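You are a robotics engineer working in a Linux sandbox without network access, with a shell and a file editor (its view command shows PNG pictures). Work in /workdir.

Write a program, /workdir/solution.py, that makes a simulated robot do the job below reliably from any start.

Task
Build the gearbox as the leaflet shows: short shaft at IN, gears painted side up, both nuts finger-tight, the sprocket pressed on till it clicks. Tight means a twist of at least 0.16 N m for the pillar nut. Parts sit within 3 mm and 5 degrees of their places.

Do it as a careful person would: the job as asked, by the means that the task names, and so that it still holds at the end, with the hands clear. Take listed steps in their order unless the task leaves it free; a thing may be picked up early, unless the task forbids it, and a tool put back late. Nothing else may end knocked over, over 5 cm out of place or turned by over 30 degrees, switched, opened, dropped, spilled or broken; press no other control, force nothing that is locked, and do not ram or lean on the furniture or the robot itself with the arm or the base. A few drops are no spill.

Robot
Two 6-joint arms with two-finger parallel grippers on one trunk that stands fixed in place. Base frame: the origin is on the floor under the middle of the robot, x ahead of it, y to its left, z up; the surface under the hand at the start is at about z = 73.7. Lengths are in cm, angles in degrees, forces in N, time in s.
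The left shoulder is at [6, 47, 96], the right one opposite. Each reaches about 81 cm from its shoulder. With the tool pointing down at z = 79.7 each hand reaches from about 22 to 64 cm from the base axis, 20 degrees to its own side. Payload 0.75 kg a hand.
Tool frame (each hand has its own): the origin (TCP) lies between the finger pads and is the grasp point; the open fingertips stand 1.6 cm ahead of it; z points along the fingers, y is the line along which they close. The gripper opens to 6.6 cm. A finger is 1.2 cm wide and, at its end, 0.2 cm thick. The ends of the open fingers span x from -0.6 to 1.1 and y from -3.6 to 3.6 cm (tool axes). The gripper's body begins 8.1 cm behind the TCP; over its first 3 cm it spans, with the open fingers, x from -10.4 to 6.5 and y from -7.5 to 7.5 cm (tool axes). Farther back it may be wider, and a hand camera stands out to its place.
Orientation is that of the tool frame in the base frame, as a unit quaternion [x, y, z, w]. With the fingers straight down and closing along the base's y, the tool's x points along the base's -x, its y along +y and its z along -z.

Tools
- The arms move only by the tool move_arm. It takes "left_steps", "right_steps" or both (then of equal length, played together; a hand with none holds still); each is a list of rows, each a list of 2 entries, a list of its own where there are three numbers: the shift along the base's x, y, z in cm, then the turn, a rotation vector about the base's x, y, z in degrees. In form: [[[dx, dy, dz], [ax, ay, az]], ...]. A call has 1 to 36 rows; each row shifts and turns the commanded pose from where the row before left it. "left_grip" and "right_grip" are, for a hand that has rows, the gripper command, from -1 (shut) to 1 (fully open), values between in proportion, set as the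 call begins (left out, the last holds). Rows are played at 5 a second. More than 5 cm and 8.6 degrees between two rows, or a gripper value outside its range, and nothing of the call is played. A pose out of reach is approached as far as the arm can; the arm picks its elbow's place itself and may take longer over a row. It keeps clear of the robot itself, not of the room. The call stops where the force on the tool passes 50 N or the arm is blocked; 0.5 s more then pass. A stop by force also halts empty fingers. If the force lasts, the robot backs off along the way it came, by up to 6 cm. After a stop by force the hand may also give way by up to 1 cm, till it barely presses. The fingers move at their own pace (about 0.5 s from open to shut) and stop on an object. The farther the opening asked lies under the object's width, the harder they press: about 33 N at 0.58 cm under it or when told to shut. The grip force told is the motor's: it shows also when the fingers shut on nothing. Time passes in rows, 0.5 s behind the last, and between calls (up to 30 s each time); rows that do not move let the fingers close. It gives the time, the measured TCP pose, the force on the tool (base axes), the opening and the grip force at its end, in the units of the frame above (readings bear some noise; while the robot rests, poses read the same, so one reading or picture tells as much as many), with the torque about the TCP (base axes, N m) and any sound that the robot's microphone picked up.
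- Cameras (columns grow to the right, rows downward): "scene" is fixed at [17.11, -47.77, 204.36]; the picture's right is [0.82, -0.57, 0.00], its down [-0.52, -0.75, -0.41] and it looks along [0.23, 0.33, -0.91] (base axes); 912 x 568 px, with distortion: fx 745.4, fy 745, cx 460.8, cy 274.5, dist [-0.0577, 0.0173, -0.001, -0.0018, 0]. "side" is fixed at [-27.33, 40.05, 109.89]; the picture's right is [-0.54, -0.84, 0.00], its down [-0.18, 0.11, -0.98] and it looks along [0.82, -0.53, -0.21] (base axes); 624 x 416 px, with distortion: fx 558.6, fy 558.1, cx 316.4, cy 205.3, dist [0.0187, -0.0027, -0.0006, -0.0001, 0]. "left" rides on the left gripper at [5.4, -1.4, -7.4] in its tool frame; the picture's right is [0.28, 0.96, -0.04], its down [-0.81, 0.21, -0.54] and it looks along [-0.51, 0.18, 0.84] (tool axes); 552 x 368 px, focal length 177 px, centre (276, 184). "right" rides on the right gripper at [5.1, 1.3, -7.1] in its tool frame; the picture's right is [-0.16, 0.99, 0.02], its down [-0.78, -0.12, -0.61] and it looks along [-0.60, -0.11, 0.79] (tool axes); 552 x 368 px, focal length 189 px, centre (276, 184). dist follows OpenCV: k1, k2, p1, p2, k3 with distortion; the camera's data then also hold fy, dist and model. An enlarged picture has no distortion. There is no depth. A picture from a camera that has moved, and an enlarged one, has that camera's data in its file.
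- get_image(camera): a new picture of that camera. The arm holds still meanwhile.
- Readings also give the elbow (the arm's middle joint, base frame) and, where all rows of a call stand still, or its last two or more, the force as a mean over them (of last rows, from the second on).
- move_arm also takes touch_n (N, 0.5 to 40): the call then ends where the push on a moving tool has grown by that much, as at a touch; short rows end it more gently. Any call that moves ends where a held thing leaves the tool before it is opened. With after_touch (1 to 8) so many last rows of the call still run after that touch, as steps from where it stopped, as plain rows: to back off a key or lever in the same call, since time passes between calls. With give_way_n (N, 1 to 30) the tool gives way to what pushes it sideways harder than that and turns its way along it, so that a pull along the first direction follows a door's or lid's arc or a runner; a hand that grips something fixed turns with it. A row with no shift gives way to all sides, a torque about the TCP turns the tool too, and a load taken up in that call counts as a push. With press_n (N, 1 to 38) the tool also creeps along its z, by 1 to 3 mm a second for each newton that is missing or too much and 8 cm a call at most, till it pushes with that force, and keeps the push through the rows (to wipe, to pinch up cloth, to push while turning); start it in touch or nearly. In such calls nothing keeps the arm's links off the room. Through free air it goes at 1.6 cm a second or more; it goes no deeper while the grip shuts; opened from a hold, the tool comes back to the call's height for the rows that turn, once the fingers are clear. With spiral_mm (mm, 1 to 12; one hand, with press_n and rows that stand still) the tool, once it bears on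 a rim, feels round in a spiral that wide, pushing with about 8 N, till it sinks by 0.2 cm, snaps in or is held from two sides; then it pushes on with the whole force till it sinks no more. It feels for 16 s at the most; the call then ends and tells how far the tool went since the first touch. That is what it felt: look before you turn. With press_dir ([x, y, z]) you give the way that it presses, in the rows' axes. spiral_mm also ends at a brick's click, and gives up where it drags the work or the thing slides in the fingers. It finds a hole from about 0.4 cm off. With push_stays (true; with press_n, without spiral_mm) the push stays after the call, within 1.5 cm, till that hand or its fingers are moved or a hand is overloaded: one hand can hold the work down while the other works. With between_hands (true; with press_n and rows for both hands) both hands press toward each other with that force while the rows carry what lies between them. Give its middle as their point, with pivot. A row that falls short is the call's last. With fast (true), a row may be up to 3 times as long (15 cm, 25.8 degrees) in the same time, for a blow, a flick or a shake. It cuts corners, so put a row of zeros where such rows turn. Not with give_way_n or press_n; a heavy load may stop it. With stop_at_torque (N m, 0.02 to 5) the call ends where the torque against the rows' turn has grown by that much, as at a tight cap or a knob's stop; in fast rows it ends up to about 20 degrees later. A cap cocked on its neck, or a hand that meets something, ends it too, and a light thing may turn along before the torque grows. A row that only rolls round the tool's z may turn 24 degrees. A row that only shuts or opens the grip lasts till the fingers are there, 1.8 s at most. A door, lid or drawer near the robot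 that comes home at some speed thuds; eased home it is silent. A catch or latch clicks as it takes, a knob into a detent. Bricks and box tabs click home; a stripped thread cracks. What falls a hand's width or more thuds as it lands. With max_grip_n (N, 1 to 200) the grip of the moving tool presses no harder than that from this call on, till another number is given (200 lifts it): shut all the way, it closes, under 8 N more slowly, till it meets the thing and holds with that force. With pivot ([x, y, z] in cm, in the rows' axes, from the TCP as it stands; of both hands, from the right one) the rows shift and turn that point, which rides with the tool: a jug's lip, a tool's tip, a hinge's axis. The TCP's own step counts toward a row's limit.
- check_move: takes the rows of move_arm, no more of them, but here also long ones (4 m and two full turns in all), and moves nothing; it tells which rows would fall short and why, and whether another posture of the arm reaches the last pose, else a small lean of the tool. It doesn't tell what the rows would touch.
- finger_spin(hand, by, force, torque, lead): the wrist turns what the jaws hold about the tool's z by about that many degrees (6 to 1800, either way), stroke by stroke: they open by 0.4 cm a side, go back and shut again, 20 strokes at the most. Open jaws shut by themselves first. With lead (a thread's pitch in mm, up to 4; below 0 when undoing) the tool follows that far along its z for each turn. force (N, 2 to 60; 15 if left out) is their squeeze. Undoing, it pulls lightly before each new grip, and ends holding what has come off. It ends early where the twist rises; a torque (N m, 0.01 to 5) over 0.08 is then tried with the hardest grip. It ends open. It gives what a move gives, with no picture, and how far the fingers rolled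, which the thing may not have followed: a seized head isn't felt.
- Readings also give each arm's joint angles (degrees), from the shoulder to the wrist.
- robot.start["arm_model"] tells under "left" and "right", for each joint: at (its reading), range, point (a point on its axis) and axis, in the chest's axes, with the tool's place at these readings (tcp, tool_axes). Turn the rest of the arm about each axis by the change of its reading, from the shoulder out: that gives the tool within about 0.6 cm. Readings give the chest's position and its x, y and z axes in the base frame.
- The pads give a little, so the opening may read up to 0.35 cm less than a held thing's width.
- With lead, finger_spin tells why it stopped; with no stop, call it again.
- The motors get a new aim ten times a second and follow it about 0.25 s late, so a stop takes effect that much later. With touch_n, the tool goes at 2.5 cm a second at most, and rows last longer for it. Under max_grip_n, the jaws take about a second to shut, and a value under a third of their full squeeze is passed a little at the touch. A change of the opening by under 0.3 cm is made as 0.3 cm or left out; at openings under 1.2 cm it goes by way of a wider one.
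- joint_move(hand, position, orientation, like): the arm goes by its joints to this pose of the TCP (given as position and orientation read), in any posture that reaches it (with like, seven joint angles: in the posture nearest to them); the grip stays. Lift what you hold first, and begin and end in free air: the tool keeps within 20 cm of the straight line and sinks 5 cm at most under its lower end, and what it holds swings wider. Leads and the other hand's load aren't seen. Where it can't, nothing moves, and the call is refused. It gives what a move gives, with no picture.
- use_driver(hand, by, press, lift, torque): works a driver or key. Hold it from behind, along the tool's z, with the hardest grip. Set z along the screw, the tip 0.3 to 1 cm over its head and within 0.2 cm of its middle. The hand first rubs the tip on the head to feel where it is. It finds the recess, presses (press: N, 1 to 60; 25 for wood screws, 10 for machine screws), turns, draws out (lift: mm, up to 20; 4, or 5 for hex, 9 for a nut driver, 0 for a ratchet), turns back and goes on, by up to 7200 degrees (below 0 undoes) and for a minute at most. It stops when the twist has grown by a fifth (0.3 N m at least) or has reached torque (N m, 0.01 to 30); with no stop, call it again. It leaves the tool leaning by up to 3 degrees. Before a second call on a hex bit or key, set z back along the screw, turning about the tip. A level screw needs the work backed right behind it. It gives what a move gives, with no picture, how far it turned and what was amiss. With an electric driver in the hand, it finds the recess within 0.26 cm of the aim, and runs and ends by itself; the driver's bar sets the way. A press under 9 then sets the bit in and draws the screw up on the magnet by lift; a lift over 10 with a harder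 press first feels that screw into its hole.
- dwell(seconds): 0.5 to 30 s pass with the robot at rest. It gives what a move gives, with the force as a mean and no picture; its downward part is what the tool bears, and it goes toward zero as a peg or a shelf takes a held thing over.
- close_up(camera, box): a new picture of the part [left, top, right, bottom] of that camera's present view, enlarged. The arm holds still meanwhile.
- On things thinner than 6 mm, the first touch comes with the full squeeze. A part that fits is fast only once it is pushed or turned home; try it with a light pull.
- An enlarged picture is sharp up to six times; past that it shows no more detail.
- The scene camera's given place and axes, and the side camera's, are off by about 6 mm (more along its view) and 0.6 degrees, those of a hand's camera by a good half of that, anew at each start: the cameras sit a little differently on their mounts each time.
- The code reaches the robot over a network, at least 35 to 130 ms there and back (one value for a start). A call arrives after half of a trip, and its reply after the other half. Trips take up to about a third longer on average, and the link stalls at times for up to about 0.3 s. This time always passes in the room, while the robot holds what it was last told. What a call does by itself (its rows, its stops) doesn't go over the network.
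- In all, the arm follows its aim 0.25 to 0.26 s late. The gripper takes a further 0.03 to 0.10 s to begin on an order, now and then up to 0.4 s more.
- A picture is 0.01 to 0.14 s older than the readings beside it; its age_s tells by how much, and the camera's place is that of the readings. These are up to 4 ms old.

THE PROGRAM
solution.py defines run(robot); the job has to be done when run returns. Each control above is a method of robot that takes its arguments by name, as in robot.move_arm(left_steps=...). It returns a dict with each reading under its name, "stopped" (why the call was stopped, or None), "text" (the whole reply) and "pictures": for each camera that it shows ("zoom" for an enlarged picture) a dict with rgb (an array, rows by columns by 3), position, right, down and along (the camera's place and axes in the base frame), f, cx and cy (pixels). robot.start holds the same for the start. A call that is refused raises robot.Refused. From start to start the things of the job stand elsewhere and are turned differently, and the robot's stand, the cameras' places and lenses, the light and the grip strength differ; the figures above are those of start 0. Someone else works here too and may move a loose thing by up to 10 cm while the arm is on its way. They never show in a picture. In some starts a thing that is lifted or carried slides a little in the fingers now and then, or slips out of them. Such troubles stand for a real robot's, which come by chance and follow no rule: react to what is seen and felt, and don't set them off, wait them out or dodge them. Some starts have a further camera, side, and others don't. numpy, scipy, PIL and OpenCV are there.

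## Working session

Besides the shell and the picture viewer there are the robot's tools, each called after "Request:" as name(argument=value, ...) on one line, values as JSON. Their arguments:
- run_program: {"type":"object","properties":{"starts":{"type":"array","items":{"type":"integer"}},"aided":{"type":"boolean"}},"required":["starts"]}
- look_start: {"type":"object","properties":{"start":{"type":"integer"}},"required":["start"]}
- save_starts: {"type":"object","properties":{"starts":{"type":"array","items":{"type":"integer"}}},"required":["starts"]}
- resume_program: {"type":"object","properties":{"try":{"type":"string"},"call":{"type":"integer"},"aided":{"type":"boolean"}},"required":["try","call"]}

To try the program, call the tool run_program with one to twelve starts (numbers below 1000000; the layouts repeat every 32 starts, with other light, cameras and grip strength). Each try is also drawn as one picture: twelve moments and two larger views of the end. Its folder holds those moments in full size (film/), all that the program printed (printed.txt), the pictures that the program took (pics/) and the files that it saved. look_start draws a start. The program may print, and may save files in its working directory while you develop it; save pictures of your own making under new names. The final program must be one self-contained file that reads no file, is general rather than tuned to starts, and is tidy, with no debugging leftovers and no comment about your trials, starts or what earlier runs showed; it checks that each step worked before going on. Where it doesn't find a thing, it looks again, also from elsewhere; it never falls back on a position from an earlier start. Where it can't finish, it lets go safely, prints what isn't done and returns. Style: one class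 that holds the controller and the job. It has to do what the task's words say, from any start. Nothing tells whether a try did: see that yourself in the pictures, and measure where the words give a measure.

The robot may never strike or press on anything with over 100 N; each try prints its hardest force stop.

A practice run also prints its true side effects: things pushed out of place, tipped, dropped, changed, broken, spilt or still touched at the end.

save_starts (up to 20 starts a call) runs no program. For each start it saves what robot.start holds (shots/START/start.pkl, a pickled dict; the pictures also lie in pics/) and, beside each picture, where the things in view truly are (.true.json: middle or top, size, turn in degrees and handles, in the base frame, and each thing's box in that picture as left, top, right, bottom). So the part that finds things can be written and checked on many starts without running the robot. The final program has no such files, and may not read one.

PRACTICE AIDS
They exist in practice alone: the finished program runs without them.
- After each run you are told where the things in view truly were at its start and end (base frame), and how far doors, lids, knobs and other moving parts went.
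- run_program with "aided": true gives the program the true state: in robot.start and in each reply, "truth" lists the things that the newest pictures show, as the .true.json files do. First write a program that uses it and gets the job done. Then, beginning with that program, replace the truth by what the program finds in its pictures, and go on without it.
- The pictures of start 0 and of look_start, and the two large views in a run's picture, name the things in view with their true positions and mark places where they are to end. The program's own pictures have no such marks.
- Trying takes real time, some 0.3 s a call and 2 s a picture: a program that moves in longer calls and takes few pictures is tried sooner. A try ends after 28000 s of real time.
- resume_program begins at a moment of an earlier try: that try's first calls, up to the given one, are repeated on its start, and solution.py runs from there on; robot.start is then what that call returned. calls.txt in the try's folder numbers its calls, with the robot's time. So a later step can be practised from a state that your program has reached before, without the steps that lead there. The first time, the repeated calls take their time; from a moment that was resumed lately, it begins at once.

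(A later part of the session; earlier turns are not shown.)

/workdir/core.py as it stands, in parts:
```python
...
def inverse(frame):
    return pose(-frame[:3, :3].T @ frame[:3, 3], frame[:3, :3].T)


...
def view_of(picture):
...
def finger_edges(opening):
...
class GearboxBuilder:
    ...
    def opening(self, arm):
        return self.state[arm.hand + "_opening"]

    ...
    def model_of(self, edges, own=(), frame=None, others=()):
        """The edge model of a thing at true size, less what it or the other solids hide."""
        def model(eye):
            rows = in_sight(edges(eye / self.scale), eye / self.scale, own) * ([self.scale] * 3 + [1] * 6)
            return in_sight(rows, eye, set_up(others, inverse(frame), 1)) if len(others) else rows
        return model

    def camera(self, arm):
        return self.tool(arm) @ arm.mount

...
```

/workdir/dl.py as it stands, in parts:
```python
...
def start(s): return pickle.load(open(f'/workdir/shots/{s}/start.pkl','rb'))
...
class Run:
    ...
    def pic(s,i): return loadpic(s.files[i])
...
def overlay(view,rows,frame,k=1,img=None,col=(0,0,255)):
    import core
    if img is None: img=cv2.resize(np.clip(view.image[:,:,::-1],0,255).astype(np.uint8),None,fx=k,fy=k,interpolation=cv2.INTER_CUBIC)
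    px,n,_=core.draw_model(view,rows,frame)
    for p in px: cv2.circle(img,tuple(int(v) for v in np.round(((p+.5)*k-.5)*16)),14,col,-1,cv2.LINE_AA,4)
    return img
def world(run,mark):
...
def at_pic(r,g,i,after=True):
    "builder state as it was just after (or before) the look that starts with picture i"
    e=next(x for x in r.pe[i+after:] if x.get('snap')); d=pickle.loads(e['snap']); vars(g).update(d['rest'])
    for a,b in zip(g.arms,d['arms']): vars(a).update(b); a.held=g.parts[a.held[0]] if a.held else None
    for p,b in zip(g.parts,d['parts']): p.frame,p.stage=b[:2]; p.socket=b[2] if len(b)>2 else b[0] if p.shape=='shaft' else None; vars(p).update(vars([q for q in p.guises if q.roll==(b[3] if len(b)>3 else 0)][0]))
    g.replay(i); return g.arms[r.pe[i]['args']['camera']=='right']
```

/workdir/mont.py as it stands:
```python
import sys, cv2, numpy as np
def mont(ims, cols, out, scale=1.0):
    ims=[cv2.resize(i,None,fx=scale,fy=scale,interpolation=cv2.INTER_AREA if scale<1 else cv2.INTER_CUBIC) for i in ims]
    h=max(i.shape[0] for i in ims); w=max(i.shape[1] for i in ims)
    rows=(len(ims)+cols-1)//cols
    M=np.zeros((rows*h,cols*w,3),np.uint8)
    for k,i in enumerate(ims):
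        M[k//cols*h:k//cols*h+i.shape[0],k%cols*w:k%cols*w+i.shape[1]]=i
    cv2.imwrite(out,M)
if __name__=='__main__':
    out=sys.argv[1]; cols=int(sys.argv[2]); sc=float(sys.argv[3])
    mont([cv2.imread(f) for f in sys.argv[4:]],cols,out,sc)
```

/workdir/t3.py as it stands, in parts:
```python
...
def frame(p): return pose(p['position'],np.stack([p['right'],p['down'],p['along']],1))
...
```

```bash
cd /workdir && cat dl.py build.py sum.sh ed.py final.py; ls dev; grep -n "SETBACK\|=====" runs/040_start74/out.txt | head -40
```

```text
# offline helpers
import json,glob,pickle,numpy as np,cv2,os
from scipy.spatial.transform import Rotation as Rot
np.set_printoptions(precision=2,suppress=True,linewidth=200)
def start(s): return pickle.load(open(f'/workdir/shots/{s}/start.pkl','rb'))
def truth(s):
    T={}
    for c in ['scene','left','right','side']:
        try: j=json.load(open(f'/workdir/shots/{s}/pics/000_{c}.true.json'))
        except: continue
        for t in j['things']: T[(t['name'],tuple(t['centre']))]=t
    return list(T.values())
def loadpic(f):
    p=json.load(open(f[:-4]+'.json')); p['rgb']=cv2.imread(f)[:,:,::-1].copy()
    for k in('position','right','down','along'): p[k]=np.array(p[k])
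    return p
def proj(p,P):
    d=np.asarray(P,float)-p['position']; z=d@p['along']; x=d@p['right']/z; y=d@p['down']/z
    if 'dist' in p:
        k1,k2,p1,p2,k3=p['dist']; r=x*x+y*y; k=1+k1*r+k2*r*r+k3*r**3
        x,y=x*k+2*p1*x*y+p2*(r+2*x*x),y*k+p1*(r+2*y*y)+2*p2*x*y
    return np.stack([p['cx']+p['f']*x,p['cy']+p.get('fy',p['f'])*y],-1)
def ortho(p,x0,x1,y0,y1,z,res):
    xs=np.arange(x1,x0,-res); ys=np.arange(y1,y0,-res)
    X,Y=np.meshgrid(xs,ys,indexing='ij'); uv=proj(p,np.stack([X,Y,0*X+z],-1)).astype(np.float32)-0.5
    return cv2.remap(p['rgb'],uv[...,0],uv[...,1],cv2.INTER_LINEAR)
def plot(series,out,W=1400,H=130,names=None):
    M=np.full((H*len(series),W,3),255,np.uint8)
    for k,S in enumerate(series):
        S=np.atleast_2d(np.array(S,float)); lo,hi=np.nanmin(S),np.nanmax(S)
        for s,c in zip(S,[(200,0,0),(0,0,200),(0,150,0),(0,0,0)]):
            P=np.stack([np.linspace(60,W-5,len(s)),H*k+H-8-(s-lo)/(hi-lo+1e-9)*(H-16)],1).astype(np.int32)
            cv2.polylines(M,[P],False,c,1,cv2.LINE_AA)
            for p in P: cv2.circle(M,tuple(map(int,p)),2,c,-1)
        cv2.putText(M,'%.2f'%hi,(2,H*k+14),0,.4,(0,0,0)); cv2.putText(M,'%.2f'%lo,(2,H*k+H-5),0,.4,(0,0,0)); M[H*k]=150
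        if names: cv2.putText(M,names[k],(2,H*k+H//2),0,.45,(0,0,0))
    cv2.imwrite(out,M)
class Run:
    def __init__(s,d):
        s.d=d if os.path.exists(d) else glob.glob('/workdir/runs/'+d+'*')[0]
        s.start,s.log=pickle.load(open(s.d+'/log.pkl','rb'))
        s.files=sorted([f for f in glob.glob(s.d+'/pics/*.png') if not os.path.basename(f).startswith('000')],key=lambda f:int(os.path.basename(f).split('_')[0]))
        s.pe=[e for e in s.log if 'pic' in e]; s.files=s.files[-len(s.pe):]
    def pic(s,i): return loadpic(s.files[i])
from mont import mont
def overlay(view,rows,frame,k=1,img=None,col=(0,0,255)):
    import core
    if img is None: img=cv2.resize(np.clip(view.image[:,:,::-1],0,255).astype(np.uint8),None,fx=k,fy=k,interpolation=cv2.INTER_CUBIC)
    px,n,_=core.draw_model(view,rows,frame)
    for p in px: cv2.circle(img,tuple(int(v) for v in np.round(((p+.5)*k-.5)*16)),14,col,-1,cv2.LINE_AA,4)
    return img
def world(run,mark):
    import core
    r=Run(run); d=pickle.loads(pickle.load(open(r.d+'/marks.pkl','rb'))[mark][1])
    class R: Refused=KeyError
    f=lambda c:loadpic(sorted(glob.glob(r.d+f'/pics/*_{c}.png'))[0]); R.start=dict(r.start,pictures={c:f(c) for c in('left','right','scene')}); g=core.GearboxBuilder(R)
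    vars(g).update(d['rest']); g.able=[g.arms[i] for i in d.get('able',[0,1])[::-1]]
    for a,b in zip(g.arms,d['arms']): vars(a).update(b); a.held=g.parts[a.held[0]] if a.held else None
    for p,b in zip(g.parts,d['parts']): p.frame,p.stage=b[:2]; p.socket=b[2] if len(b)>2 else b[0] if p.shape=='shaft' else None; vars(p).update(vars([q for q in p.guises if q.roll==(b[3] if len(b)>3 else 0)][0]))
    def replay(i):
        g.k=i
        def call(name,**k):
            e=r.pe[g.k]; p=r.pic(g.k); g.k+=1; g.state=e['state']; return dict(pictures={c:p for c in('left','right','zoom','scene')})
        g.call=call; g.state=r.pe[i]['state']
    g.replay=replay; g.note=print
    return r,g
def at_pic(r,g,i,after=True):
    "builder state as it was just after (or before) the look that starts with picture i"
    e=next(x for x in r.pe[i+after:] if x.get('snap')); d=pickle.loads(e['snap']); vars(g).update(d['rest'])
    for a,b in zip(g.arms,d['arms']): vars(a).update(b); a.held=g.parts[a.held[0]] if a.held else None
    for p,b in zip(g.parts,d['parts']): p.frame,p.stage=b[:2]; p.socket=b[2] if len(b)>2 else b[0] if p.shape=='shaft' else None; vars(p).update(vars([q for q in p.guises if q.roll==(b[3] if len(b)>3 else 0)][0]))
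    g.replay(i); return g.arms[r.pe[i]['args']['camera']=='right']
import sys,glob,pickle,base64
fs=sorted(glob.glob('/workdir/src/*.py')); extra=''
if len(sys.argv)>1: fs=fs[:-1]+['/workdir/dev/dev.py',f'/workdir/dev/{sys.argv[1]}.py']
if len(sys.argv)>2:
    d=glob.glob('/workdir/runs/'+sys.argv[2]+('' if 'start' in sys.argv[2] else '*'))[0]; n,b=pickle.load(open(d+'/marks.pkl','rb'))[sys.argv[3]]
    extra='SNAPN=%d\nSNAP=%r\nFIRST=%s\n'%(n,base64.b64encode(b),sys.argv[4] if len(sys.argv)>4 else sys.argv[3][1:] if sys.argv[3][1:].isdigit() else 0); print('resume',d,'call',n)
open('/workdir/solution.py','w').write(''.join(open(f).read() for f in fs)+extra)
open('/workdir/core.py','w').write(''.join(open(f).read() for f in sorted(glob.glob('/workdir/src/*.py'))))
#!/bin/bash
for d in /workdir/runs/$1*; do echo "## $(basename $d) $(grep 'MARK end' $d/out.txt) $(cat $d/printed.txt|cut -c1-400)"; awk '/MARK p/{p=$4} /SETBACK|relay|REPLY|anchor ref|no holder/{ if ($0 ~ /torque grew|heard: snap/ || ($0 ~ /SETBACK stopped/)) next; print "  ",p,$0}' $d/out.txt | sed 's/; the commanded pose is now the measured one//' | cut -c1-150 | head -${2:-12}; done
def sub(f,a,b,n=1):
    import glob; f=glob.glob('/workdir/src/'+f+'*')[0] if f[0].isdigit() else f
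    s=open(f).read(); assert a in s,(f,a); open(f,'w').write(s.replace(a,b) if n==0 else s.replace(a,b,n))
def meth(f,name,new):
    "replace a whole method or function"
    import glob,re; f=glob.glob('/workdir/src/'+f+'*')[0]; s=open(f).read()
    m=re.search(r'^( *)(@staticmethod\n *)?def '+name+r'\(',s,re.M); assert m,name
    e=re.compile(r'\n\n+(?= {0,%d}\S)'%len(m.group(1))).search(s,m.end()); end=e.start() if e else len(s.rstrip('\n'))
    open(f,'w').write(s[:m.start()]+new.strip('\n')+s[end:] if new.strip() else s[:m.start()]+s[end:].lstrip('\n'))
import glob,re,ast,sys
s=''.join(open(f).read() for f in sorted(glob.glob('/workdir/src/*.py')))
s=re.sub(r'^ *else:\n *self\.note\(.*\n','',s,flags=re.M); s=re.sub(r'^ *self\.note\(.*\n','',s,flags=re.M)
s=re.sub(r'    def (note|truly)\(.*\n +pass\n\n','',s); s=re.sub(r'\n{4,}','\n\n\n',s)
t=ast.parse(s); open('/workdir/solution.py','w').write(s)
for n,l in enumerate(s.split('\n')):
    if len(l)>120 or l!=l.rstrip(): print(len(l),l)
W=re.findall(r'\w+',s)
for n in ast.walk(t):
    if isinstance(n,ast.FunctionDef):
        if W.count(n.name)<2 and n.name not in('run','__init__'): print('unused',n.name)
        N=[x for x in ast.walk(n) if isinstance(x,ast.Name)]; u={x.id for x in N if isinstance(x.ctx,ast.Store)}|{a.arg for a in n.args.args}; u-={x.id for x in N if isinstance(x.ctx,ast.Load)}|{'_'}
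        if u: print(n.name,'unused',u)
print([w for w in set(W) if w.isupper() and len(w)>2 and W.count(w)<2],len(s.split('\n')),'lines')
cock1.py
collect.py
dev.py
fall.py
fingers.py
full.py
nut1.py
nut2.py
nut3.py
nut4.py
phys1.py
plat.py
prep.py
rake1.py
rake2.py
short.py
spr1.py
stiff.py
topple.py
64:71 p47 ===== short shaft left 30 1.0
93:98 p59 ===== long shaft left 30 0.8
121:124 p71 ===== small red gear left 30 1.4
149:152 p83 ===== large red gear right 24 1.4
178:185 p95 ===== large yellow gear right 30 1.6
205:213 p107 ===== small yellow gear left 30 2.2
235:247 p119 ===== small blue gear left 30 1.1
248:260 p125 SETBACK stopped in row 7 (left hand): the held thing left the tool; the commanded pose is now the measured one
269:289 p145 ===== small blue gear left 30 1.1
295:317 p157 ===== large blue gear right 30 1.5
322:348 p169 ===== bearing left 30 1.2
365:395 p185 ===== bearing right 30 1.8
412:447 p201 ===== plate left 30 1.1
439:476 p213 ===== nut left 30 1.3
465:503 p225 SETBACK the nut is not on its seat
488:535 p247 SETBACK the nut is not where it was
508:564 p267 SETBACK the nut is not where it was
535:601 p291 SETBACK the nut is not where it was
592:667 p327 SETBACK the nut is not where it was
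613:697 p349 ===== nut left 30 3.2
665:775 p369 SETBACK the nut won't start
686:809 p391 ===== nut left 30 3.0
737:885 p411 SETBACK the nut won't start
776:937 p443 SETBACK the nut is not where it was
819:989 p477 SETBACK the nut is not where it was
862:1040 p511 SETBACK the nut is not where it was
900:1088 p543 SETBACK the nut is not where it was
940:1141 p577 ===== nut left 30 1.3
991:1217 p597 SETBACK the nut won't start
1032:1275 p631 ===== nut right 35 2.4
1084:1354 p651 SETBACK the nut won't start
```

```bash
cd /workdir && grep -v "travel\|learn" runs/040_start78/out.txt | cut -c1-200 | head -110
```

```text
5 p1 scene housing 0.64 [52.7  1.3 74. ]
25 p19 mount right 1.00 [-0.33  0.07  0.67]
27 p21 housing right 0.95 507 [0.02 0.09 0.1 ] [-0.2   1.28  0.54]
30 p23 housing right 0.86 535 [-0.01  0.08 -0.06] [0.32 0.1  0.02]
33 p25 housing right 0.91 709 [-0.02  0.07 -0.02] [-0.04  0.18 -0.06]
36 p27 housing right 0.92 507 [0.05 0.   0.02] [-0.21 -0.09  0.01]
40 p29 housing right 0.95 683 [ 0.03  0.03 -0.03] [ 0.06 -0.04 -0.09]
43 p31 housing right 0.88 787 [0.   0.04 0.07] [-0.04 -0.29 -0.01]
49 p33 mount left 0.94 [-0.14 -0.34 -0.28]
51 p35 housing left 0.94 638 [-0.11  0.11  0.52] [-1.79 -0.94 -0.24]
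54 p37 housing left 0.90 583 [ 0.11 -0.07 -0.02] [-0.1  -0.47  0.25]
57 p39 housing left 0.91 866 [ 0.02 -0.11 -0.14] [-0.24  0.12 -0.12]
60 p41 housing left 0.90 530 [ 0.11 -0.03  0.07] [-0.3   0.37 -0.17]
64 p43 housing left 0.94 714 [-0.04 -0.08  0.03] [-0.81  0.17 -0.24]
67 p45 housing left 0.84 427 [-0.08  0.03  0.15] [-0.71 -0.04 -0.44]
67 p45 scene 0.86 0.87
67 p45 leaflet 35.00 [[17.0, 24.0], [14.0, -17.0]]
67 p45 leaflet 11.69 [[5.0, -40.0], [20.0, -78.0]]
71 p47 housing left 0.89 429 [-0.15  0.09 -0.21] [-0.1   0.26 -0.32]
71 p47 holder 0.64 0.88 [np.float32(0.70984966), np.float32(0.88699067)] 250.34 679.36
71 p47 holder 0.64 0.88 [np.float32(0.4926147), np.float32(0.5317654)] 350.29 226.53
71 p47 found large yellow gear 0 0.97 TRUE [-0.1 -0.3 -0.1] y-132 t0
71 p47 found large red gear 0 0.97 TRUE [-0.  -0.2 -0.1] y50 t0
71 p47 found bearing 0 0.97 TRUE [ 0.2 -0.3 -0.1] y-22 t0
71 p47 found small yellow gear 0 0.96 TRUE [ 0.1 -0.5 -0.1] y-23 t0
71 p47 found large blue gear 0 0.96 TRUE [-0.  -0.2 -0.1] y123 t0
71 p47 found bearing 0 0.96 TRUE [-0.2 -0.3 -0.1] y-77 t0
71 p47 found small blue gear 0 0.96 TRUE [ 0.5 -0.3 -0.1] y-107 t0
71 p47 found small red gear 0 0.96 TRUE [ 0.4 -0.4 -0.1] y-54 t0
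71 p47 found nut 0 0.94 TRUE [ 0.2 -0.4 -0.1] y33 t0
71 p47 found nut 0 0.94 TRUE [ 0.4 -0.2 -0.1] y52 t0
71 p47 found plate 0 0.91 TRUE [ 0.2 -0.1 -0.1] y-108 t0
71 p47 found sprocket 0 0.84 TRUE [ 0.2 -0.3 -0.1] y-118 t0
71 p47 MARK p0 t=130
71 p47 ===== short shaft left 24 1.4
74 p49 housing left 0.82 337 [-0.07 -0.16 -0.12] [-0.43  0.2  -0.19]
74 p49 spot short shaft 0 0.61 0.55 113 [63.22 22.28 74.45] [ 0.08 -0.07 -0.15]
74 p49 refine 0.37 24 [0.   0.   6.75] 1.20
77 p51 housing left 0.87 284 [ 0.22 -0.02  0.12] [-0.18 -0.29 -0.26]
77 p51 spot short shaft 0 0.73 0.72 82 [63.54 22.26 74.76] [ 0.32 -0.02  0.31]
82 p51 at grasp [-0.05 -0.05  0.  ] [ 0.14  0.25 -0.26 -0.   -0.05 -0.13]
83 p51 gripped 1.04 1.17
86 p53 hold 0.22 0.80 92 [-0.4   0.14  0.14] [-4.06 -3.23 -3.21] [-4.06 -3.23 -3.21] TRUE [ 0.7 -0.5  0.1] y-103 t1
86 p53 housing left 0.87 326 [-0.1   0.02 -0.05] [-0.22  0.47 -0.22]
91 p55 hold 0.73 0.73 134 [-0.02  0.    0.04] [-0.02 -0.01 -0.23] [-0.14  0.03 -0.15] TRUE [ 0.5 -0.6 -0. ] y-131 t7
91 p55 housing left 0.94 358 [ 0.03 -0.04  0.09] [-0.21  0.06 -0.25]
94 p57 hold 0.73 0.73 135 [-0.01  0.    0.01] [-0.   -0.   -0.06] [-0.03  0.01 -0.04] TRUE [ 0.6 -0.6  0.2] y-131 t7
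94 p57 housing left 0.93 352 [-0.08 -0.01 -0.05] [-0.3   0.26 -0.16]
98 p57 lined [-0.04  0.06  0.34] [ 0.06  0.04 -0.04]
99 p57 stuck [ 0.26 -0.37 -0.07]
100 p57 entered [ 0.04 -0.02 -0.1 ] TRUE [ 0.6 -0.6  0.1] y-131 t6
104 p59 hold 0.76 0.77 135 [ 0. -0.  0.] [ 0.    0.03 -0.07] [-0.04  0.07 -0.03] TRUE [ 0.6 -0.6  0.1] y-131 t7
104 p59 housing left 0.94 349 [-0.01 -0.03  0.01] [-0.31  0.04 -0.09]
106 p59 lined [-0.02  0.05  0.4 ] [ 0.3   0.14 -0.11]
107 p59 stuck [ 0.28 -0.34 -0.12]
108 p59 entered [ 0.07 -0.16 -0.08] TRUE [ 0.5 -0.6  0.1] y-131 t7
112 p61 hold 0.76 0.75 135 [ 0. -0. -0.] [ 0.    0.03 -0.04] [-0.01  0.06 -0.01] TRUE [ 0.5 -0.5  0. ] y-131 t7
112 p61 housing left 0.95 351 [-0.02 -0.    0.03] [-0.3   0.16 -0.09]
116 p61 lined [-0.11  0.04  0.31] [-0.19  0.1   0.17]
117 p61 stuck [ 0.22 -0.31 -0.08]
118 p61 entered [ 0.1  -0.15 -0.06] TRUE [ 0.5 -0.5  0.1] y-132 t6
122 p63 hold 0.73 0.70 134 [ 0.01 -0.    0.  ] [0.01 0.04 0.06] [1.24 1.25 1.24] TRUE [ 0.5 -0.7  0.1] y-132 t6
122 p63 housing left 0.95 346 [ 0.03  0.08 -0.03] [-0.3   0.03 -0.01]
124 p63 lined [-0.05  0.    0.26] [ 0.06  0.07 -0.31]
125 p63 stuck [ 0.16 -0.3  -0.11]
126 p63 entered [-0.05  0.06 -0.1 ] TRUE [ 0.5 -0.4  0. ] y-131 t5
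130 p65 hold 0.75 0.75 135 [ 0.01 -0.   -0.  ] [0.02 0.08 0.04] [0.03 0.12 0.02] TRUE [ 0.5 -0.5  0. ] y-131 t5
130 p65 housing left 0.95 343 [ 0.01 -0.02 -0.02] [-0.31  0.05 -0.12]
133 p65 lined [-0.03  0.04  0.23] [0.29 0.26 0.05]
134 p65 stuck [ 0.17 -0.35 -0.08]
135 p65 entered [-0.   -0.   -0.07] TRUE [ 0.5 -0.4  0.1] y-132 t5
139 p67 hold 0.76 0.76 135 [ 0. -0.  0.] [0.02 0.04 0.09] [0.06 0.07 0.06] TRUE [ 0.5 -0.5  0. ] y-132 t6
139 p67 housing left 0.94 354 [-0.01 -0.   -0.  ] [-0.38  0.17 -0.08]
140 p67 lined [ 0.01 -0.05  0.19] [-0.05  0.02  0.05]
141 p67 stuck [ 0.11 -0.41 -0.1 ]
142 p67 entered [-0.1  -0.07 -0.14] TRUE [ 0.5 -0.3  0.1] y-132 t5
143 p67 SETBACK the short shaft won't start
143 p67 MARK safe143 t=241
169 p84 found large yellow gear 0 0.97 TRUE [-0.1 -0.3 -0. ] y-132 t0
169 p84 found large red gear 0 0.97 TRUE [-0.  -0.2 -0. ] y50 t0
169 p84 found bearing 0 0.97 TRUE [ 0.1 -0.3  0. ] y-22 t0
169 p84 found small yellow gear 0 0.97 TRUE [ 0.  -0.5 -0. ] y-23 t0
169 p84 found large blue gear 0 0.96 TRUE [-0.  -0.2 -0. ] y123 t0
169 p84 found bearing 0 0.96 TRUE [-0.2 -0.3  0. ] y-77 t0
169 p84 found small blue gear 0 0.96 TRUE [ 0.4 -0.3 -0. ] y-107 t0
169 p84 found small red gear 0 0.95 TRUE [ 0.3 -0.4 -0. ] y-54 t0
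169 p84 found nut 0 0.94 TRUE [ 0.2 -0.4 -0. ] y33 t0
169 p84 found nut 0 0.94 TRUE [ 0.3 -0.2 -0. ] y52 t0
169 p84 found plate 0 0.91 TRUE [ 0.2 -0.1 -0. ] y-108 t0
169 p84 found sprocket 0 0.85 TRUE [ 0.2 -0.3  0. ] y-118 t0
173 p86 housing left 0.90 427 [-0.24  0.02 -0.15] [-0.09  0.31 -0.25]
173 p86 in socket 0.31 115 [-10.42   3.5    0.15] [ 0.01 -0.12  1.5 ]
173 p86 SETBACK the short shaft is not in its socket
173 p86 MARK safe173 t=318
193 p103 found large yellow gear 0 0.97 TRUE [-0.2 -0.3  0. ] y-132 t0
193 p103 found large red gear 0 0.97 TRUE [-0.1 -0.2  0. ] y50 t0
193 p103 found small yellow gear 0 0.96 TRUE [ 0.  -0.4  0. ] y-23 t0
193 p103 found large blue gear 0 0.96 TRUE [-0.1 -0.2  0. ] y123 t0
193 p103 found bearing 0 0.96 TRUE [-0.2 -0.3  0.1] y-77 t0
193 p103 found small blue gear 0 0.96 TRUE [ 0.4 -0.2  0. ] y-107 t0
193 p103 found bearing 0 0.96 TRUE [ 0.1 -0.2  0.1] y-22 t0
193 p103 found small red gear 0 0.95 TRUE [ 0.3 -0.3  0. ] y-54 t0
193 p103 found nut 0 0.94 TRUE [ 0.2 -0.4  0. ] y33 t0
193 p103 found nut 0 0.94 TRUE [ 0.3 -0.2  0. ] y52 t0
193 p103 found plate 0 0.91 TRUE [ 0.2 -0.1  0. ] y-108 t0
193 p103 found sprocket 0 0.84 TRUE [ 0.1 -0.3  0.1] y-118 t0
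197 p105 housing left 0.91 560 [ 0.01 -0.04 -0.12] [-0.19  0.15  0.03]
200 p107 housing left 0.91 152 [ 0.13 -0.13 -0.18] [-0.24  0.13  0.08]
203 p109 housing left 0.93 351 [ 0.   -0.08  0.06] [-0.38  0.03  0.06]
207 p111 housing right 0.87 113 [-0.14 -0.06  0.11] [-0.48  0.25  0.06]
```

```bash
cd /workdir && cat mont.py; cat dev/dev.py; cat > t54.py <<'E'
import dl,core,cv2,numpy as np
from core import *
r,g=dl.world('040_start78','p0')
ims=[]
for i in (47,49,51,53):
    ims+= [r.pic(i)['rgb'][:,:,::-1], r.pic(i+1)['rgb'][:,:,::-1]]
print([im.shape for im in ims])
dl.mont(ims,'tmp/a.png',4) if False else None
H=368
ims=[cv2.resize(im,(552,368)) for im in ims]
cv2.imwrite('tmp/a.png',np.vstack([np.hstack(ims[k:k+2]) for k in range(0,8,2)]))
E
python3 t54.py
```

```text
import sys, cv2, numpy as np
def mont(ims, cols, out, scale=1.0):
    ims=[cv2.resize(i,None,fx=scale,fy=scale,interpolation=cv2.INTER_AREA if scale<1 else cv2.INTER_CUBIC) for i in ims]
    h=max(i.shape[0] for i in ims); w=max(i.shape[1] for i in ims)
    rows=(len(ims)+cols-1)//cols
    M=np.zeros((rows*h,cols*w,3),np.uint8)
    for k,i in enumerate(ims):
        M[k//cols*h:k//cols*h+i.shape[0],k%cols*w:k%cols*w+i.shape[1]]=i
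    cv2.imwrite(out,M)
if __name__=='__main__':
    out=sys.argv[1]; cols=int(sys.argv[2]); sc=float(sys.argv[3])
    mont([cv2.imread(f) for f in sys.argv[4:]],cols,out,sc)

import pickle, time, traceback
np.set_printoptions(precision=2, suppress=True, linewidth=200)
KEEP=('housing','scale','doubt','fixtures','scene','clutter','clicked','upset','misleading')
NM={'bearing':'ball bearing','plate':'bearing plate','nut':'pillar nut','sprocket':'chain sprocket'}
class Dev(GearboxBuilder):
    def __init__(s, robot):
        s.log=[]; s.marks={}; s.n=0; s.npic=0; s.tag=''; s.out=open('out.txt','w'); s.things=robot.start.get('truth',[]); s.t0=time.time()
        if 'SNAP' in globals():
            s.n=SNAPN
            for c in('left','right','scene'):
                s.n+=1; robot.start['pictures'][c]=robot.get_image(camera=c)['pictures'][c]; s.log.append(dict(pic=s.npic,name='get_image',wall=0,args={})); s.npic+=1
        super().__init__(robot)
    def say(s,*a): print(s.n,'p%d'%s.npic,*['%.2f'%v if isinstance(v,(float,np.floating)) else v for v in a if v is not None],file=s.out); s.out.flush()
    note=say
    def call(s,name,**k):
        c=time.process_time(); t=time.time(); s.n+=1; r=super().call(name,**k)
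        if r.get('truth'): s.things=r['truth']
        e=dict(n=s.n,cpu=c,wall=time.time()-t,name=name,args=k,tag=s.tag,truth=r.get('truth'),state={a:b for a,b in s.state.items() if a not in('pictures','truth','arm_model')})
        if r.get('pictures'): e['pic']=s.npic; s.npic+=1; e['snap']=s.snapshot() if name=='get_image' else None
        extra=[l for l in r['text'].split('\n') if not l.startswith(('left','right','chest','time_s','taken','stop')) and 'times; it has' not in l]
        if extra or r['stopped']: s.say('REPLY',r['stopped'],extra)
        s.log.append(e); return r
    def snapshot(s):
        return pickle.dumps(dict(arms=[{k:v for k,v in vars(a).items() if k not in('held','lens')}|{'held':[i for i,p in enumerate(s.parts) if p is a.held]} for a in s.arms],parts=[(p.frame,p.stage,p.socket,p.roll) for p in s.parts],rest={k:getattr(s,k) for k in KEEP},able=[i for i,a in enumerate(s.arms) if any(a is b for b in s.able)],busy=[i for i,a in enumerate(s.arms) if a is s.busy]))
    def mark(s,name): s.marks[name]=(s.n,s.snapshot()); s.say('MARK',name,'t=%d'%s.state['time_s'])
    def restore(s):
        import base64; d=pickle.loads(base64.b64decode(SNAP)); vars(s).update(d['rest']); s.busy=s.arms[d['busy'][0]] if d['busy'] else None; s.able=[s.arms[i] for i in d['able'][::-1]]
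        for a,b in zip(s.arms,d['arms']): vars(a).update(b); a.held=s.parts[a.held[0]] if a.held else None
        for p,b in zip(s.parts,d['parts']): p.frame,p.stage=b[:2]; p.socket=b[2] if len(b)>2 else b[0] if p.shape=='shaft' else None; assume(p,[q for q in p.guises if q.roll==(b[3] if len(b)>3 else 0)][0],p.frame)
    def thing(s,name,near=None):
        c=[t for t in s.things if t['name']==name]
        if not c: return None
        return c[0] if near is None else min(c,key=lambda t:length(np.array(t['centre'][:len(near)])-near))
    def truly(s,part,F):
        P=carry(F,UP*part.height*s.scale/2); t=s.thing(NM.get(part.name,part.name),P)
        return t and 'TRUE %s y%d t%d'%(np.round(t['centre']-P,1),t['yaw'],t['tilt'])
    def install(s,part):
        m='p%d'%[p is part for p in s.parts].index(True)
        if m not in s.marks: s.mark(m)
        return super().install(part)
    def make_safe(s):
        s.mark('safe%d'%s.n); super().make_safe()
    def tighten(s,nut):
        s.mark('t%d'%[p is nut for p in s.parts].index(True)); r=super().tighten(nut); s.say('TWIST',r); return r
    def save(s):
        st={a:b for a,b in s.robot.start.items() if a!='pictures'}; s.mark('end')
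        pickle.dump(s.marks,open('marks.pkl','wb')); pickle.dump((st,s.log),open('log.pkl','wb')); s.say('wall',time.time()-s.t0,'cpu',time.process_time(),{n:round(sum(e['wall'] for e in s.log if e['name']==n)) for n in {e['name'] for e in s.log}})
[(368, 552, 3), (368, 552, 3), (368, 552, 3), (368, 552, 3), (368, 552, 3), (368, 552, 3), (368, 552, 3), (368, 552, 3)]
```

View /workdir/tmp/a.png

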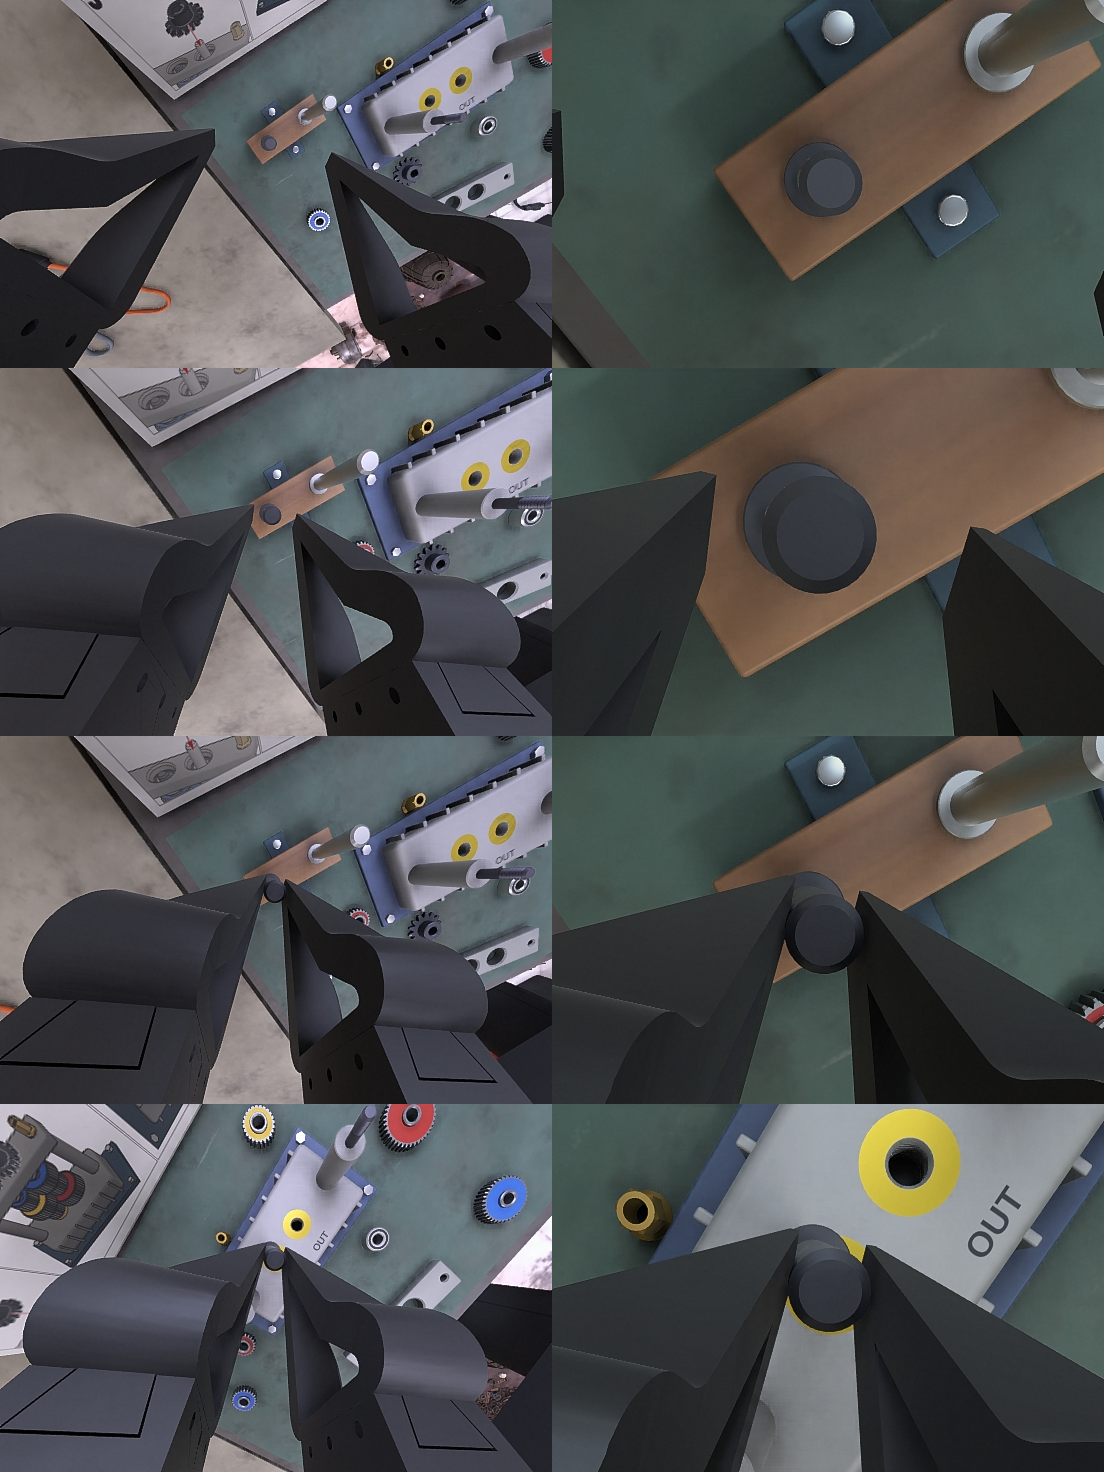

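```bash
cd /workdir && cat > t54.py <<'E'
import dl,core,cv2,numpy as np,pickle
from core import *
r,g=dl.world('040_start78','p0')
ims=[]
part=g.parts[0]
for i in (47,49):
    arm=dl.at_pic(r,g,i)
    v=view_of(r.pic(i+1)); F=inverse(g.camera(arm))@part.frame
    rows=g.model_of(part.edges,part.solids)(inverse(F)[:3,3])
    ims.append(dl.overlay(v,rows,F,2))
    print([t for t in r.pe[i]['truth'] if 'short' in t['name']], part.frame[:3,3])
for i in (51,53):
    arm=dl.at_pic(r,g,i)
    v=view_of(r.pic(i+1)); F=inverse(arm.mount)@arm.hold
    rows=g.model_of(part.edges,part.solids)(inverse(F)[:3,3])
    v.image=v.image*1.8
    im=dl.overlay(v,rows,F,2); dl.overlay(v,finger_edges(g.opening(arm)),inverse(arm.mount),2,im,(0,255,0))
    ims.append(im)
    print([t for t in r.pe[i]['truth'] if 'short' in t['name']])
dl.mont(ims,2,'tmp/a.png',0.8)
print(g.housing[:3,3],[t for t in r.start['truth'] if 'hous' in t['name']])
E
python3 t54.py
```

```text
[{'name': 'short shaft', 'centre': [63.6, 21.9, 78.7], 'size': [1.8, 1.8, 8.2], 'yaw': -102.0, 'tilt': 0, 'foot_top_z': [74.6, 82.8]}] [63.22 22.28 74.45]
[{'name': 'short shaft', 'centre': [63.6, 21.9, 78.7], 'size': [1.8, 1.8, 8.2], 'yaw': -102.0, 'tilt': 0, 'foot_top_z': [74.6, 82.8]}] [63.54 22.26 74.76]
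[{'name': 'short shaft', 'centre': [63.4, 22.0, 81.4], 'size': [1.8, 1.8, 8.2], 'yaw': -103.0, 'tilt': 1, 'foot_top_z': [77.3, 85.5]}]
[{'name': 'short shaft', 'centre': [53.1, 4.4, 82.6], 'size': [1.8, 1.8, 8.2], 'yaw': -131.0, 'tilt': 7, 'foot_top_z': [78.4, 86.8]}]
[52.09  2.95 74.23] []
```

View /workdir/tmp/a.png

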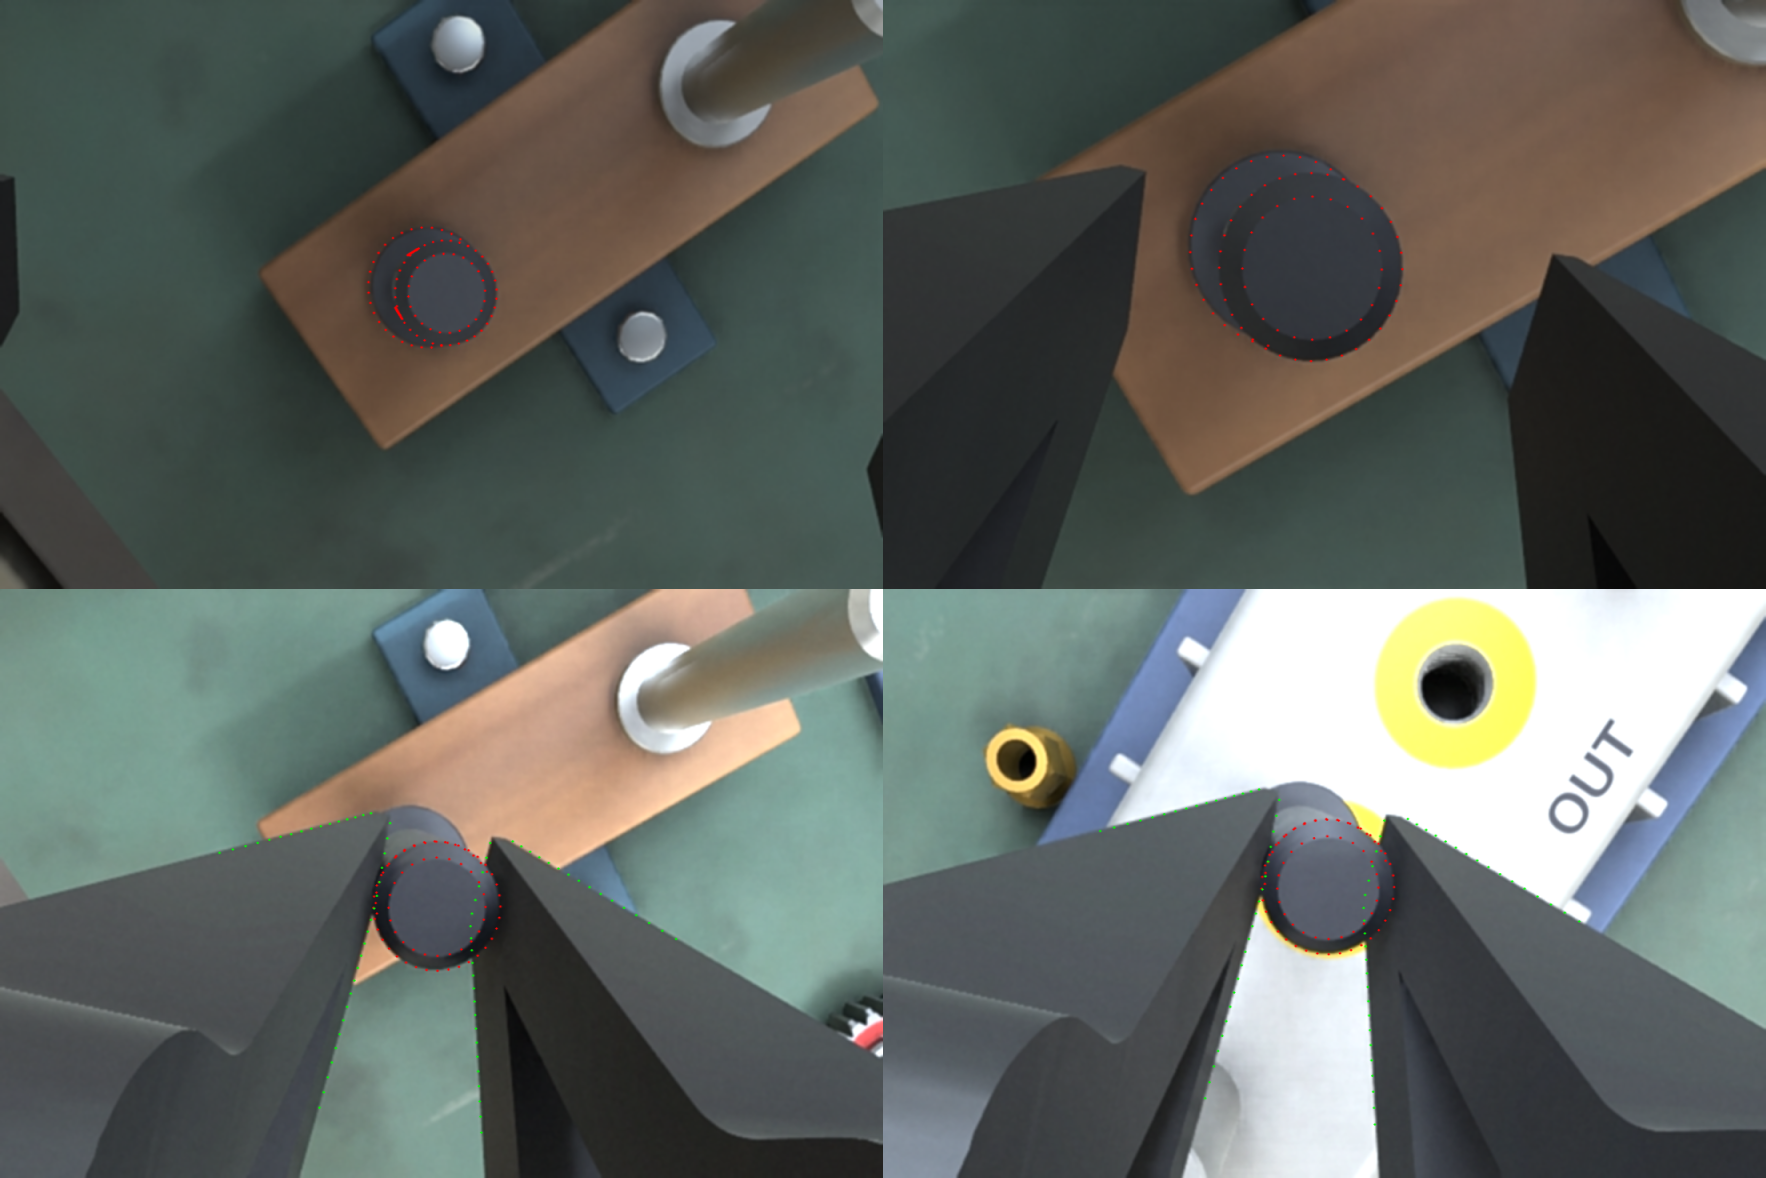

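```bash
cd /workdir && for d in runs/040_* runs/038_*; do python3 - $d <<'E'
import sys,re,numpy as np
L=open(sys.argv[1]+'/out.txt').read().split('\n'); o={'left':[],'right':[]}; m=[]
for a,b in zip(L,L[1:]):
    if ' mount ' in a: m.append(' '.join(a.split()[3:5]))
    if ' housing ' in a and ' learn ' in b: o[a.split()[3]].append(float(b.split()[3]))
print(sys.argv[1],m,{k:(len(v),np.round(np.percentile(v,[50,90,100]),0).tolist()) for k,v in o.items() if v})
E
done; grep -h " hold " runs/040_*/out.txt runs/038_*/out.txt | awk '$5>$4+0.08' | cut -c1-170 | head -40
```

```text
runs/040_start24 ['right 0.97', 'left 0.86'] {'left': (65, [1.0, 4.0, 7.0]), 'right': (25, [1.0, 5.0, 11.0])}
runs/040_start64 ['right 1.00', 'left 0.96'] {'left': (50, [1.0, 2.0, 6.0]), 'right': (49, [1.0, 2.0, 7.0])}
runs/040_start65 ['right 0.93', 'left 0.93'] {'left': (6, [1.0, 2.0, 3.0]), 'right': (83, [1.0, 2.0, 4.0])}
runs/040_start66 ['right 1.00', 'left 1.00'] {'left': (63, [2.0, 6.0, 18.0]), 'right': (21, [3.0, 7.0, 19.0])}
runs/040_start67 ['right 0.96', 'left 0.97'] {'left': (36, [1.0, 3.0, 8.0]), 'right': (51, [1.0, 4.0, 8.0])}
runs/040_start69 ['right 0.96', 'left 0.97'] {'left': (48, [1.0, 2.0, 5.0]), 'right': (34, [1.0, 2.0, 5.0])}
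runs/040_start70 ['right 1.00', 'left 0.93'] {'left': (53, [1.0, 3.0, 5.0]), 'right': (32, [1.0, 2.0, 4.0])}
runs/040_start71 ['right 0.99', 'left 0.93'] {'left': (51, [1.0, 4.0, 11.0]), 'right': (34, [1.0, 5.0, 7.0])}
runs/040_start72 ['right 1.00', 'left 0.97'] {'left': (30, [1.0, 3.0, 16.0]), 'right': (49, [1.0, 3.0, 5.0])}
runs/040_start73 ['right 0.99', 'left 1.00'] {'left': (40, [1.0, 2.0, 8.0]), 'right': (50, [1.0, 4.0, 7.0])}
runs/040_start74 ['right 1.00', 'left 0.97'] {'left': (115, [1.0, 6.0, 10.0]), 'right': (62, [1.0, 3.0, 23.0])}
runs/040_start78 ['right 1.00', 'left 0.94'] {'left': (66, [3.0, 7.0, 14.0]), 'right': (54, [1.0, 3.0, 8.0])}
runs/038_start12 ['right 1.00', 'left 0.99'] {'left': (81, [1.0, 4.0, 14.0]), 'right': (10, [3.0, 5.0, 6.0])}
runs/038_start14 ['right 1.00', 'left 0.81'] {'left': (83, [2.0, 7.0, 15.0]), 'right': (36, [1.0, 3.0, 5.0])}
runs/038_start15 ['right 0.96', 'left 0.93'] {'left': (16, [3.0, 5.0, 9.0]), 'right': (77, [1.0, 3.0, 7.0])}
runs/038_start19 ['right 0.93', 'left 1.00'] {'left': (34, [1.0, 5.0, 8.0]), 'right': (47, [1.0, 3.0, 11.0])}
runs/038_start24 ['right 0.99', 'left 0.81'] {'left': (76, [1.0, 4.0, 20.0]), 'right': (29, [1.0, 3.0, 9.0])}
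runs/038_start26 ['right 0.99', 'left 1.00'] {'left': (45, [1.0, 3.0, 8.0]), 'right': (56, [2.0, 5.0, 10.0])}
runs/038_start29 ['right 1.00', 'left 0.79'] {'left': (16, [3.0, 9.0, 17.0]), 'right': (85, [1.0, 3.0, 8.0])}
runs/038_start30 ['right 1.00', 'left 0.89'] {'left': (78, [1.0, 4.0, 7.0]), 'right': (14, [1.0, 4.0, 5.0])}
runs/038_start4 ['right 1.00', 'left 0.96'] {'left': (45, [1.0, 2.0, 8.0]), 'right': (52, [1.0, 2.0, 5.0])}
runs/038_start46 ['right 1.00', 'left 0.85'] {'left': (83, [2.0, 8.0, 21.0]), 'right': (34, [1.0, 4.0, 20.0])}
runs/038_start58 ['right 0.99', 'left 1.00'] {'left': (43, [1.0, 5.0, 8.0]), 'right': (56, [1.0, 4.0, 16.0])}
runs/038_start61 ['right 1.00', 'left 0.93'] {'left': (26, [2.0, 5.0, 17.0]), 'right': (72, [0.0, 3.0, 8.0])}
494 p215 hold 0.65 0.75 91 [-0.02 -0.    0.04] [-0.27 -0.33 -0.28] [-0.27 -0.33 -0.28] TRUE [-0.4 -0.1 -0.2] y100 t0
119 p66 hold 0.71 0.80 147 [ 0.05 -0.    0.19] [ 0.   -1.19  0.01] [ 0.   -1.19  0.01] TRUE [ 0.   0.2 -0. ] y-103 t1
415 p182 hold 0.54 0.67 322 [ 0.13  0.05 -0.21] [-5.56  1.16 -2.26] [-5.56  1.16 -2.26] TRUE [ 0.1  0.2 -0. ] y-101 t1
330 p175 hold 0.79 0.91 200 [-0.13 -0.01  0.16] [ 0.33 -4.62  0.33] [ 0.33 -4.62  0.33] TRUE [-0.1  0.2 -0. ] y170 t5
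585 p251 hold 0.56 0.67 116 [-0.01 -0.02  0.05] [0.52 1.18 0.52] [0.52 1.18 0.52] TRUE [0.  0.3 0.1] y166 t2
492 p232 hold 0.63 0.72 324 [ 0.03 -0.01 -0.08] [3.73 0.3  1.01] [3.73 0.3  1.01] TRUE [ 0.1 -0.   0.2] y-14 t1
394 p178 hold 0.51 0.67 296 [ 0.34  0.01 -0.03] [-2.01 -0.26 -1.12] [-2.01 -0.26 -1.12] TRUE [0.3 0.2 0.1] y-114 t1
855 p232 hold 0.70 0.78 160 [-0.02 -0.    0.02] [-0.    0.05 -0.06] [-0.44  1.92  0.07] TRUE [0.3 0.2 0. ] y-125 t1
758 p367 hold 0.72 0.82 125 [0.02 0.   0.03] [0.13 1.46 0.13] [0.13 1.46 0.13] TRUE [-0.3  0.5  0.2] y-18 t1
86 p53 hold 0.22 0.80 92 [-0.4   0.14  0.14] [-4.06 -3.23 -3.21] [-4.06 -3.23 -3.21] TRUE [ 0.7 -0.5  0.1] y-103 t1
486 p219 hold 0.57 0.68 326 [ 0.02 -0.02 -0.09] [ 4.54 -0.17  1.44] [ 4.54 -0.17  1.44] TRUE [-0.4  0.3  0.1] y98 t1
84 p52 hold 0.56 0.70 170 [ 0.01  0.01 -0.01] [-0.12  1.96 -0.1 ] [-0.12  1.96 -0.1 ] TRUE [ 0.3 -0.7  0.4] y-104 t1
148 p78 hold 0.40 0.75 77 [-0.76  0.01  0.88] [-0.38  0.5  -0.71] [-0.38  0.5  -0.71] TRUE [ 0.2 -0.7  0. ] y-115 t1
161 p82 hold 0.33 0.53 59 [-0.18  0.09  0.3 ] [ -1.07 -18.51  -1.79] [ -1.07 -18.51  -1.79] TRUE [ 1.4 -1.8 -0.3] y-94 t11
164 p84 hold 0.31 0.61 75 [ 0.17 -0.11 -0.54] [ 1.02 13.65  2.86] [ 1.02 13.65  2.86] TRUE [ 0.4 -1.5 -0.2] y-115 t5
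175 p88 hold 0.64 0.91 68 [0.   0.02 0.29] [1.   9.06 2.13] [1.   9.06 2.13] TRUE [ 0.1 -0.6  0.1] y-115 t5
196 p94 hold 0.58 0.80 46 [ 0.   -0.    0.01] [0.23 5.02 0.34] [0.23 5.02 0.34] TRUE [ 0.1 -0.6  0. ] y-94 t6
213 p100 hold 0.74 0.89 65 [-0.   -0.01  0.04] [-0.56  3.99 -0.71] [-0.56  3.99 -0.71] TRUE [ 0.  -0.6 -0. ] y-118 t5
328 p151 hold 0.90 0.99 106 [ 0.08 -0.01  0.02] [0.24 0.4  0.31] [0.24 0.4  0.31] TRUE [ 0.2 -0.6 -0. ] y73 t1
83 p53 hold 0.73 0.81 151 [ 0.02 -0.01  0.01] [0.04 1.09 0.05] [0.04 1.09 0.05] TRUE [-0.8 -0.3  0.3] y-89 t1
640 p241 hold 0.72 0.81 125 [ 0.01  0.   -0.02] [0.01 0.23 0.01] [0.01 0.23 0.01] TRUE [-1.  -0.2  0.2] y-135 t0
509 p205 hold 0.55 0.68 332 [ 0.12 -0.03 -0.08] [ 1.91 -0.39  1.96] [ 1.91 -0.39  1.96] TRUE [0.1 0.2 0.2] y101 t1
548 p221 hold 0.75 0.85 127 [ 0.01  0.   -0.02] [-0.18  0.28 -0.19] [-0.18  0.28 -0.19] TRUE [-0.   0.3  0.1] y-176 t0
116 p66 hold 0.64 0.84 170 [-0.   -0.01  0.01] [0.27 2.11 0.27] [0.27 2.11 0.27] TRUE [ 0.3  0.5 -0.2] y-92 t2
438 p182 hold 0.57 0.67 323 [ 0.23  0.01 -0.07] [-2.96 -0.46 -1.29] [-2.96 -0.46 -1.29] TRUE [ 0.4  0.2 -0.1] y-96 t1
162 p83 hold 0.50 0.65 114 [ 0.01 -0.    0.  ] [0.21 0.24 0.4 ] [0.21 0.24 0.4 ] TRUE [ 0.1 -0.5  0.1] y-106 t14
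186 p91 hold 0.43 0.61 77 [-0.28  0.06  0.47] [-0.02  0.17 -0.2 ] [-0.02  0.17 -0.2 ] TRUE [ 0.  -0.5  0.6] y-96 t13
198 p95 hold 0.46 0.63 76 [-0.31  0.06  0.56] [-0.   -0.57 -0.15] [-0.   -0.57 -0.15] TRUE [ 0.2 -0.5  0.7] y-96 t13
794 p273 hold 0.57 0.76 116 [ 0.29 -0.01  0.18] [-0.11 -0.45 -0.05] [-0.11 -0.45 -0.05] TRUE [-0.1 -0.5  0.1] y-37 t2
```

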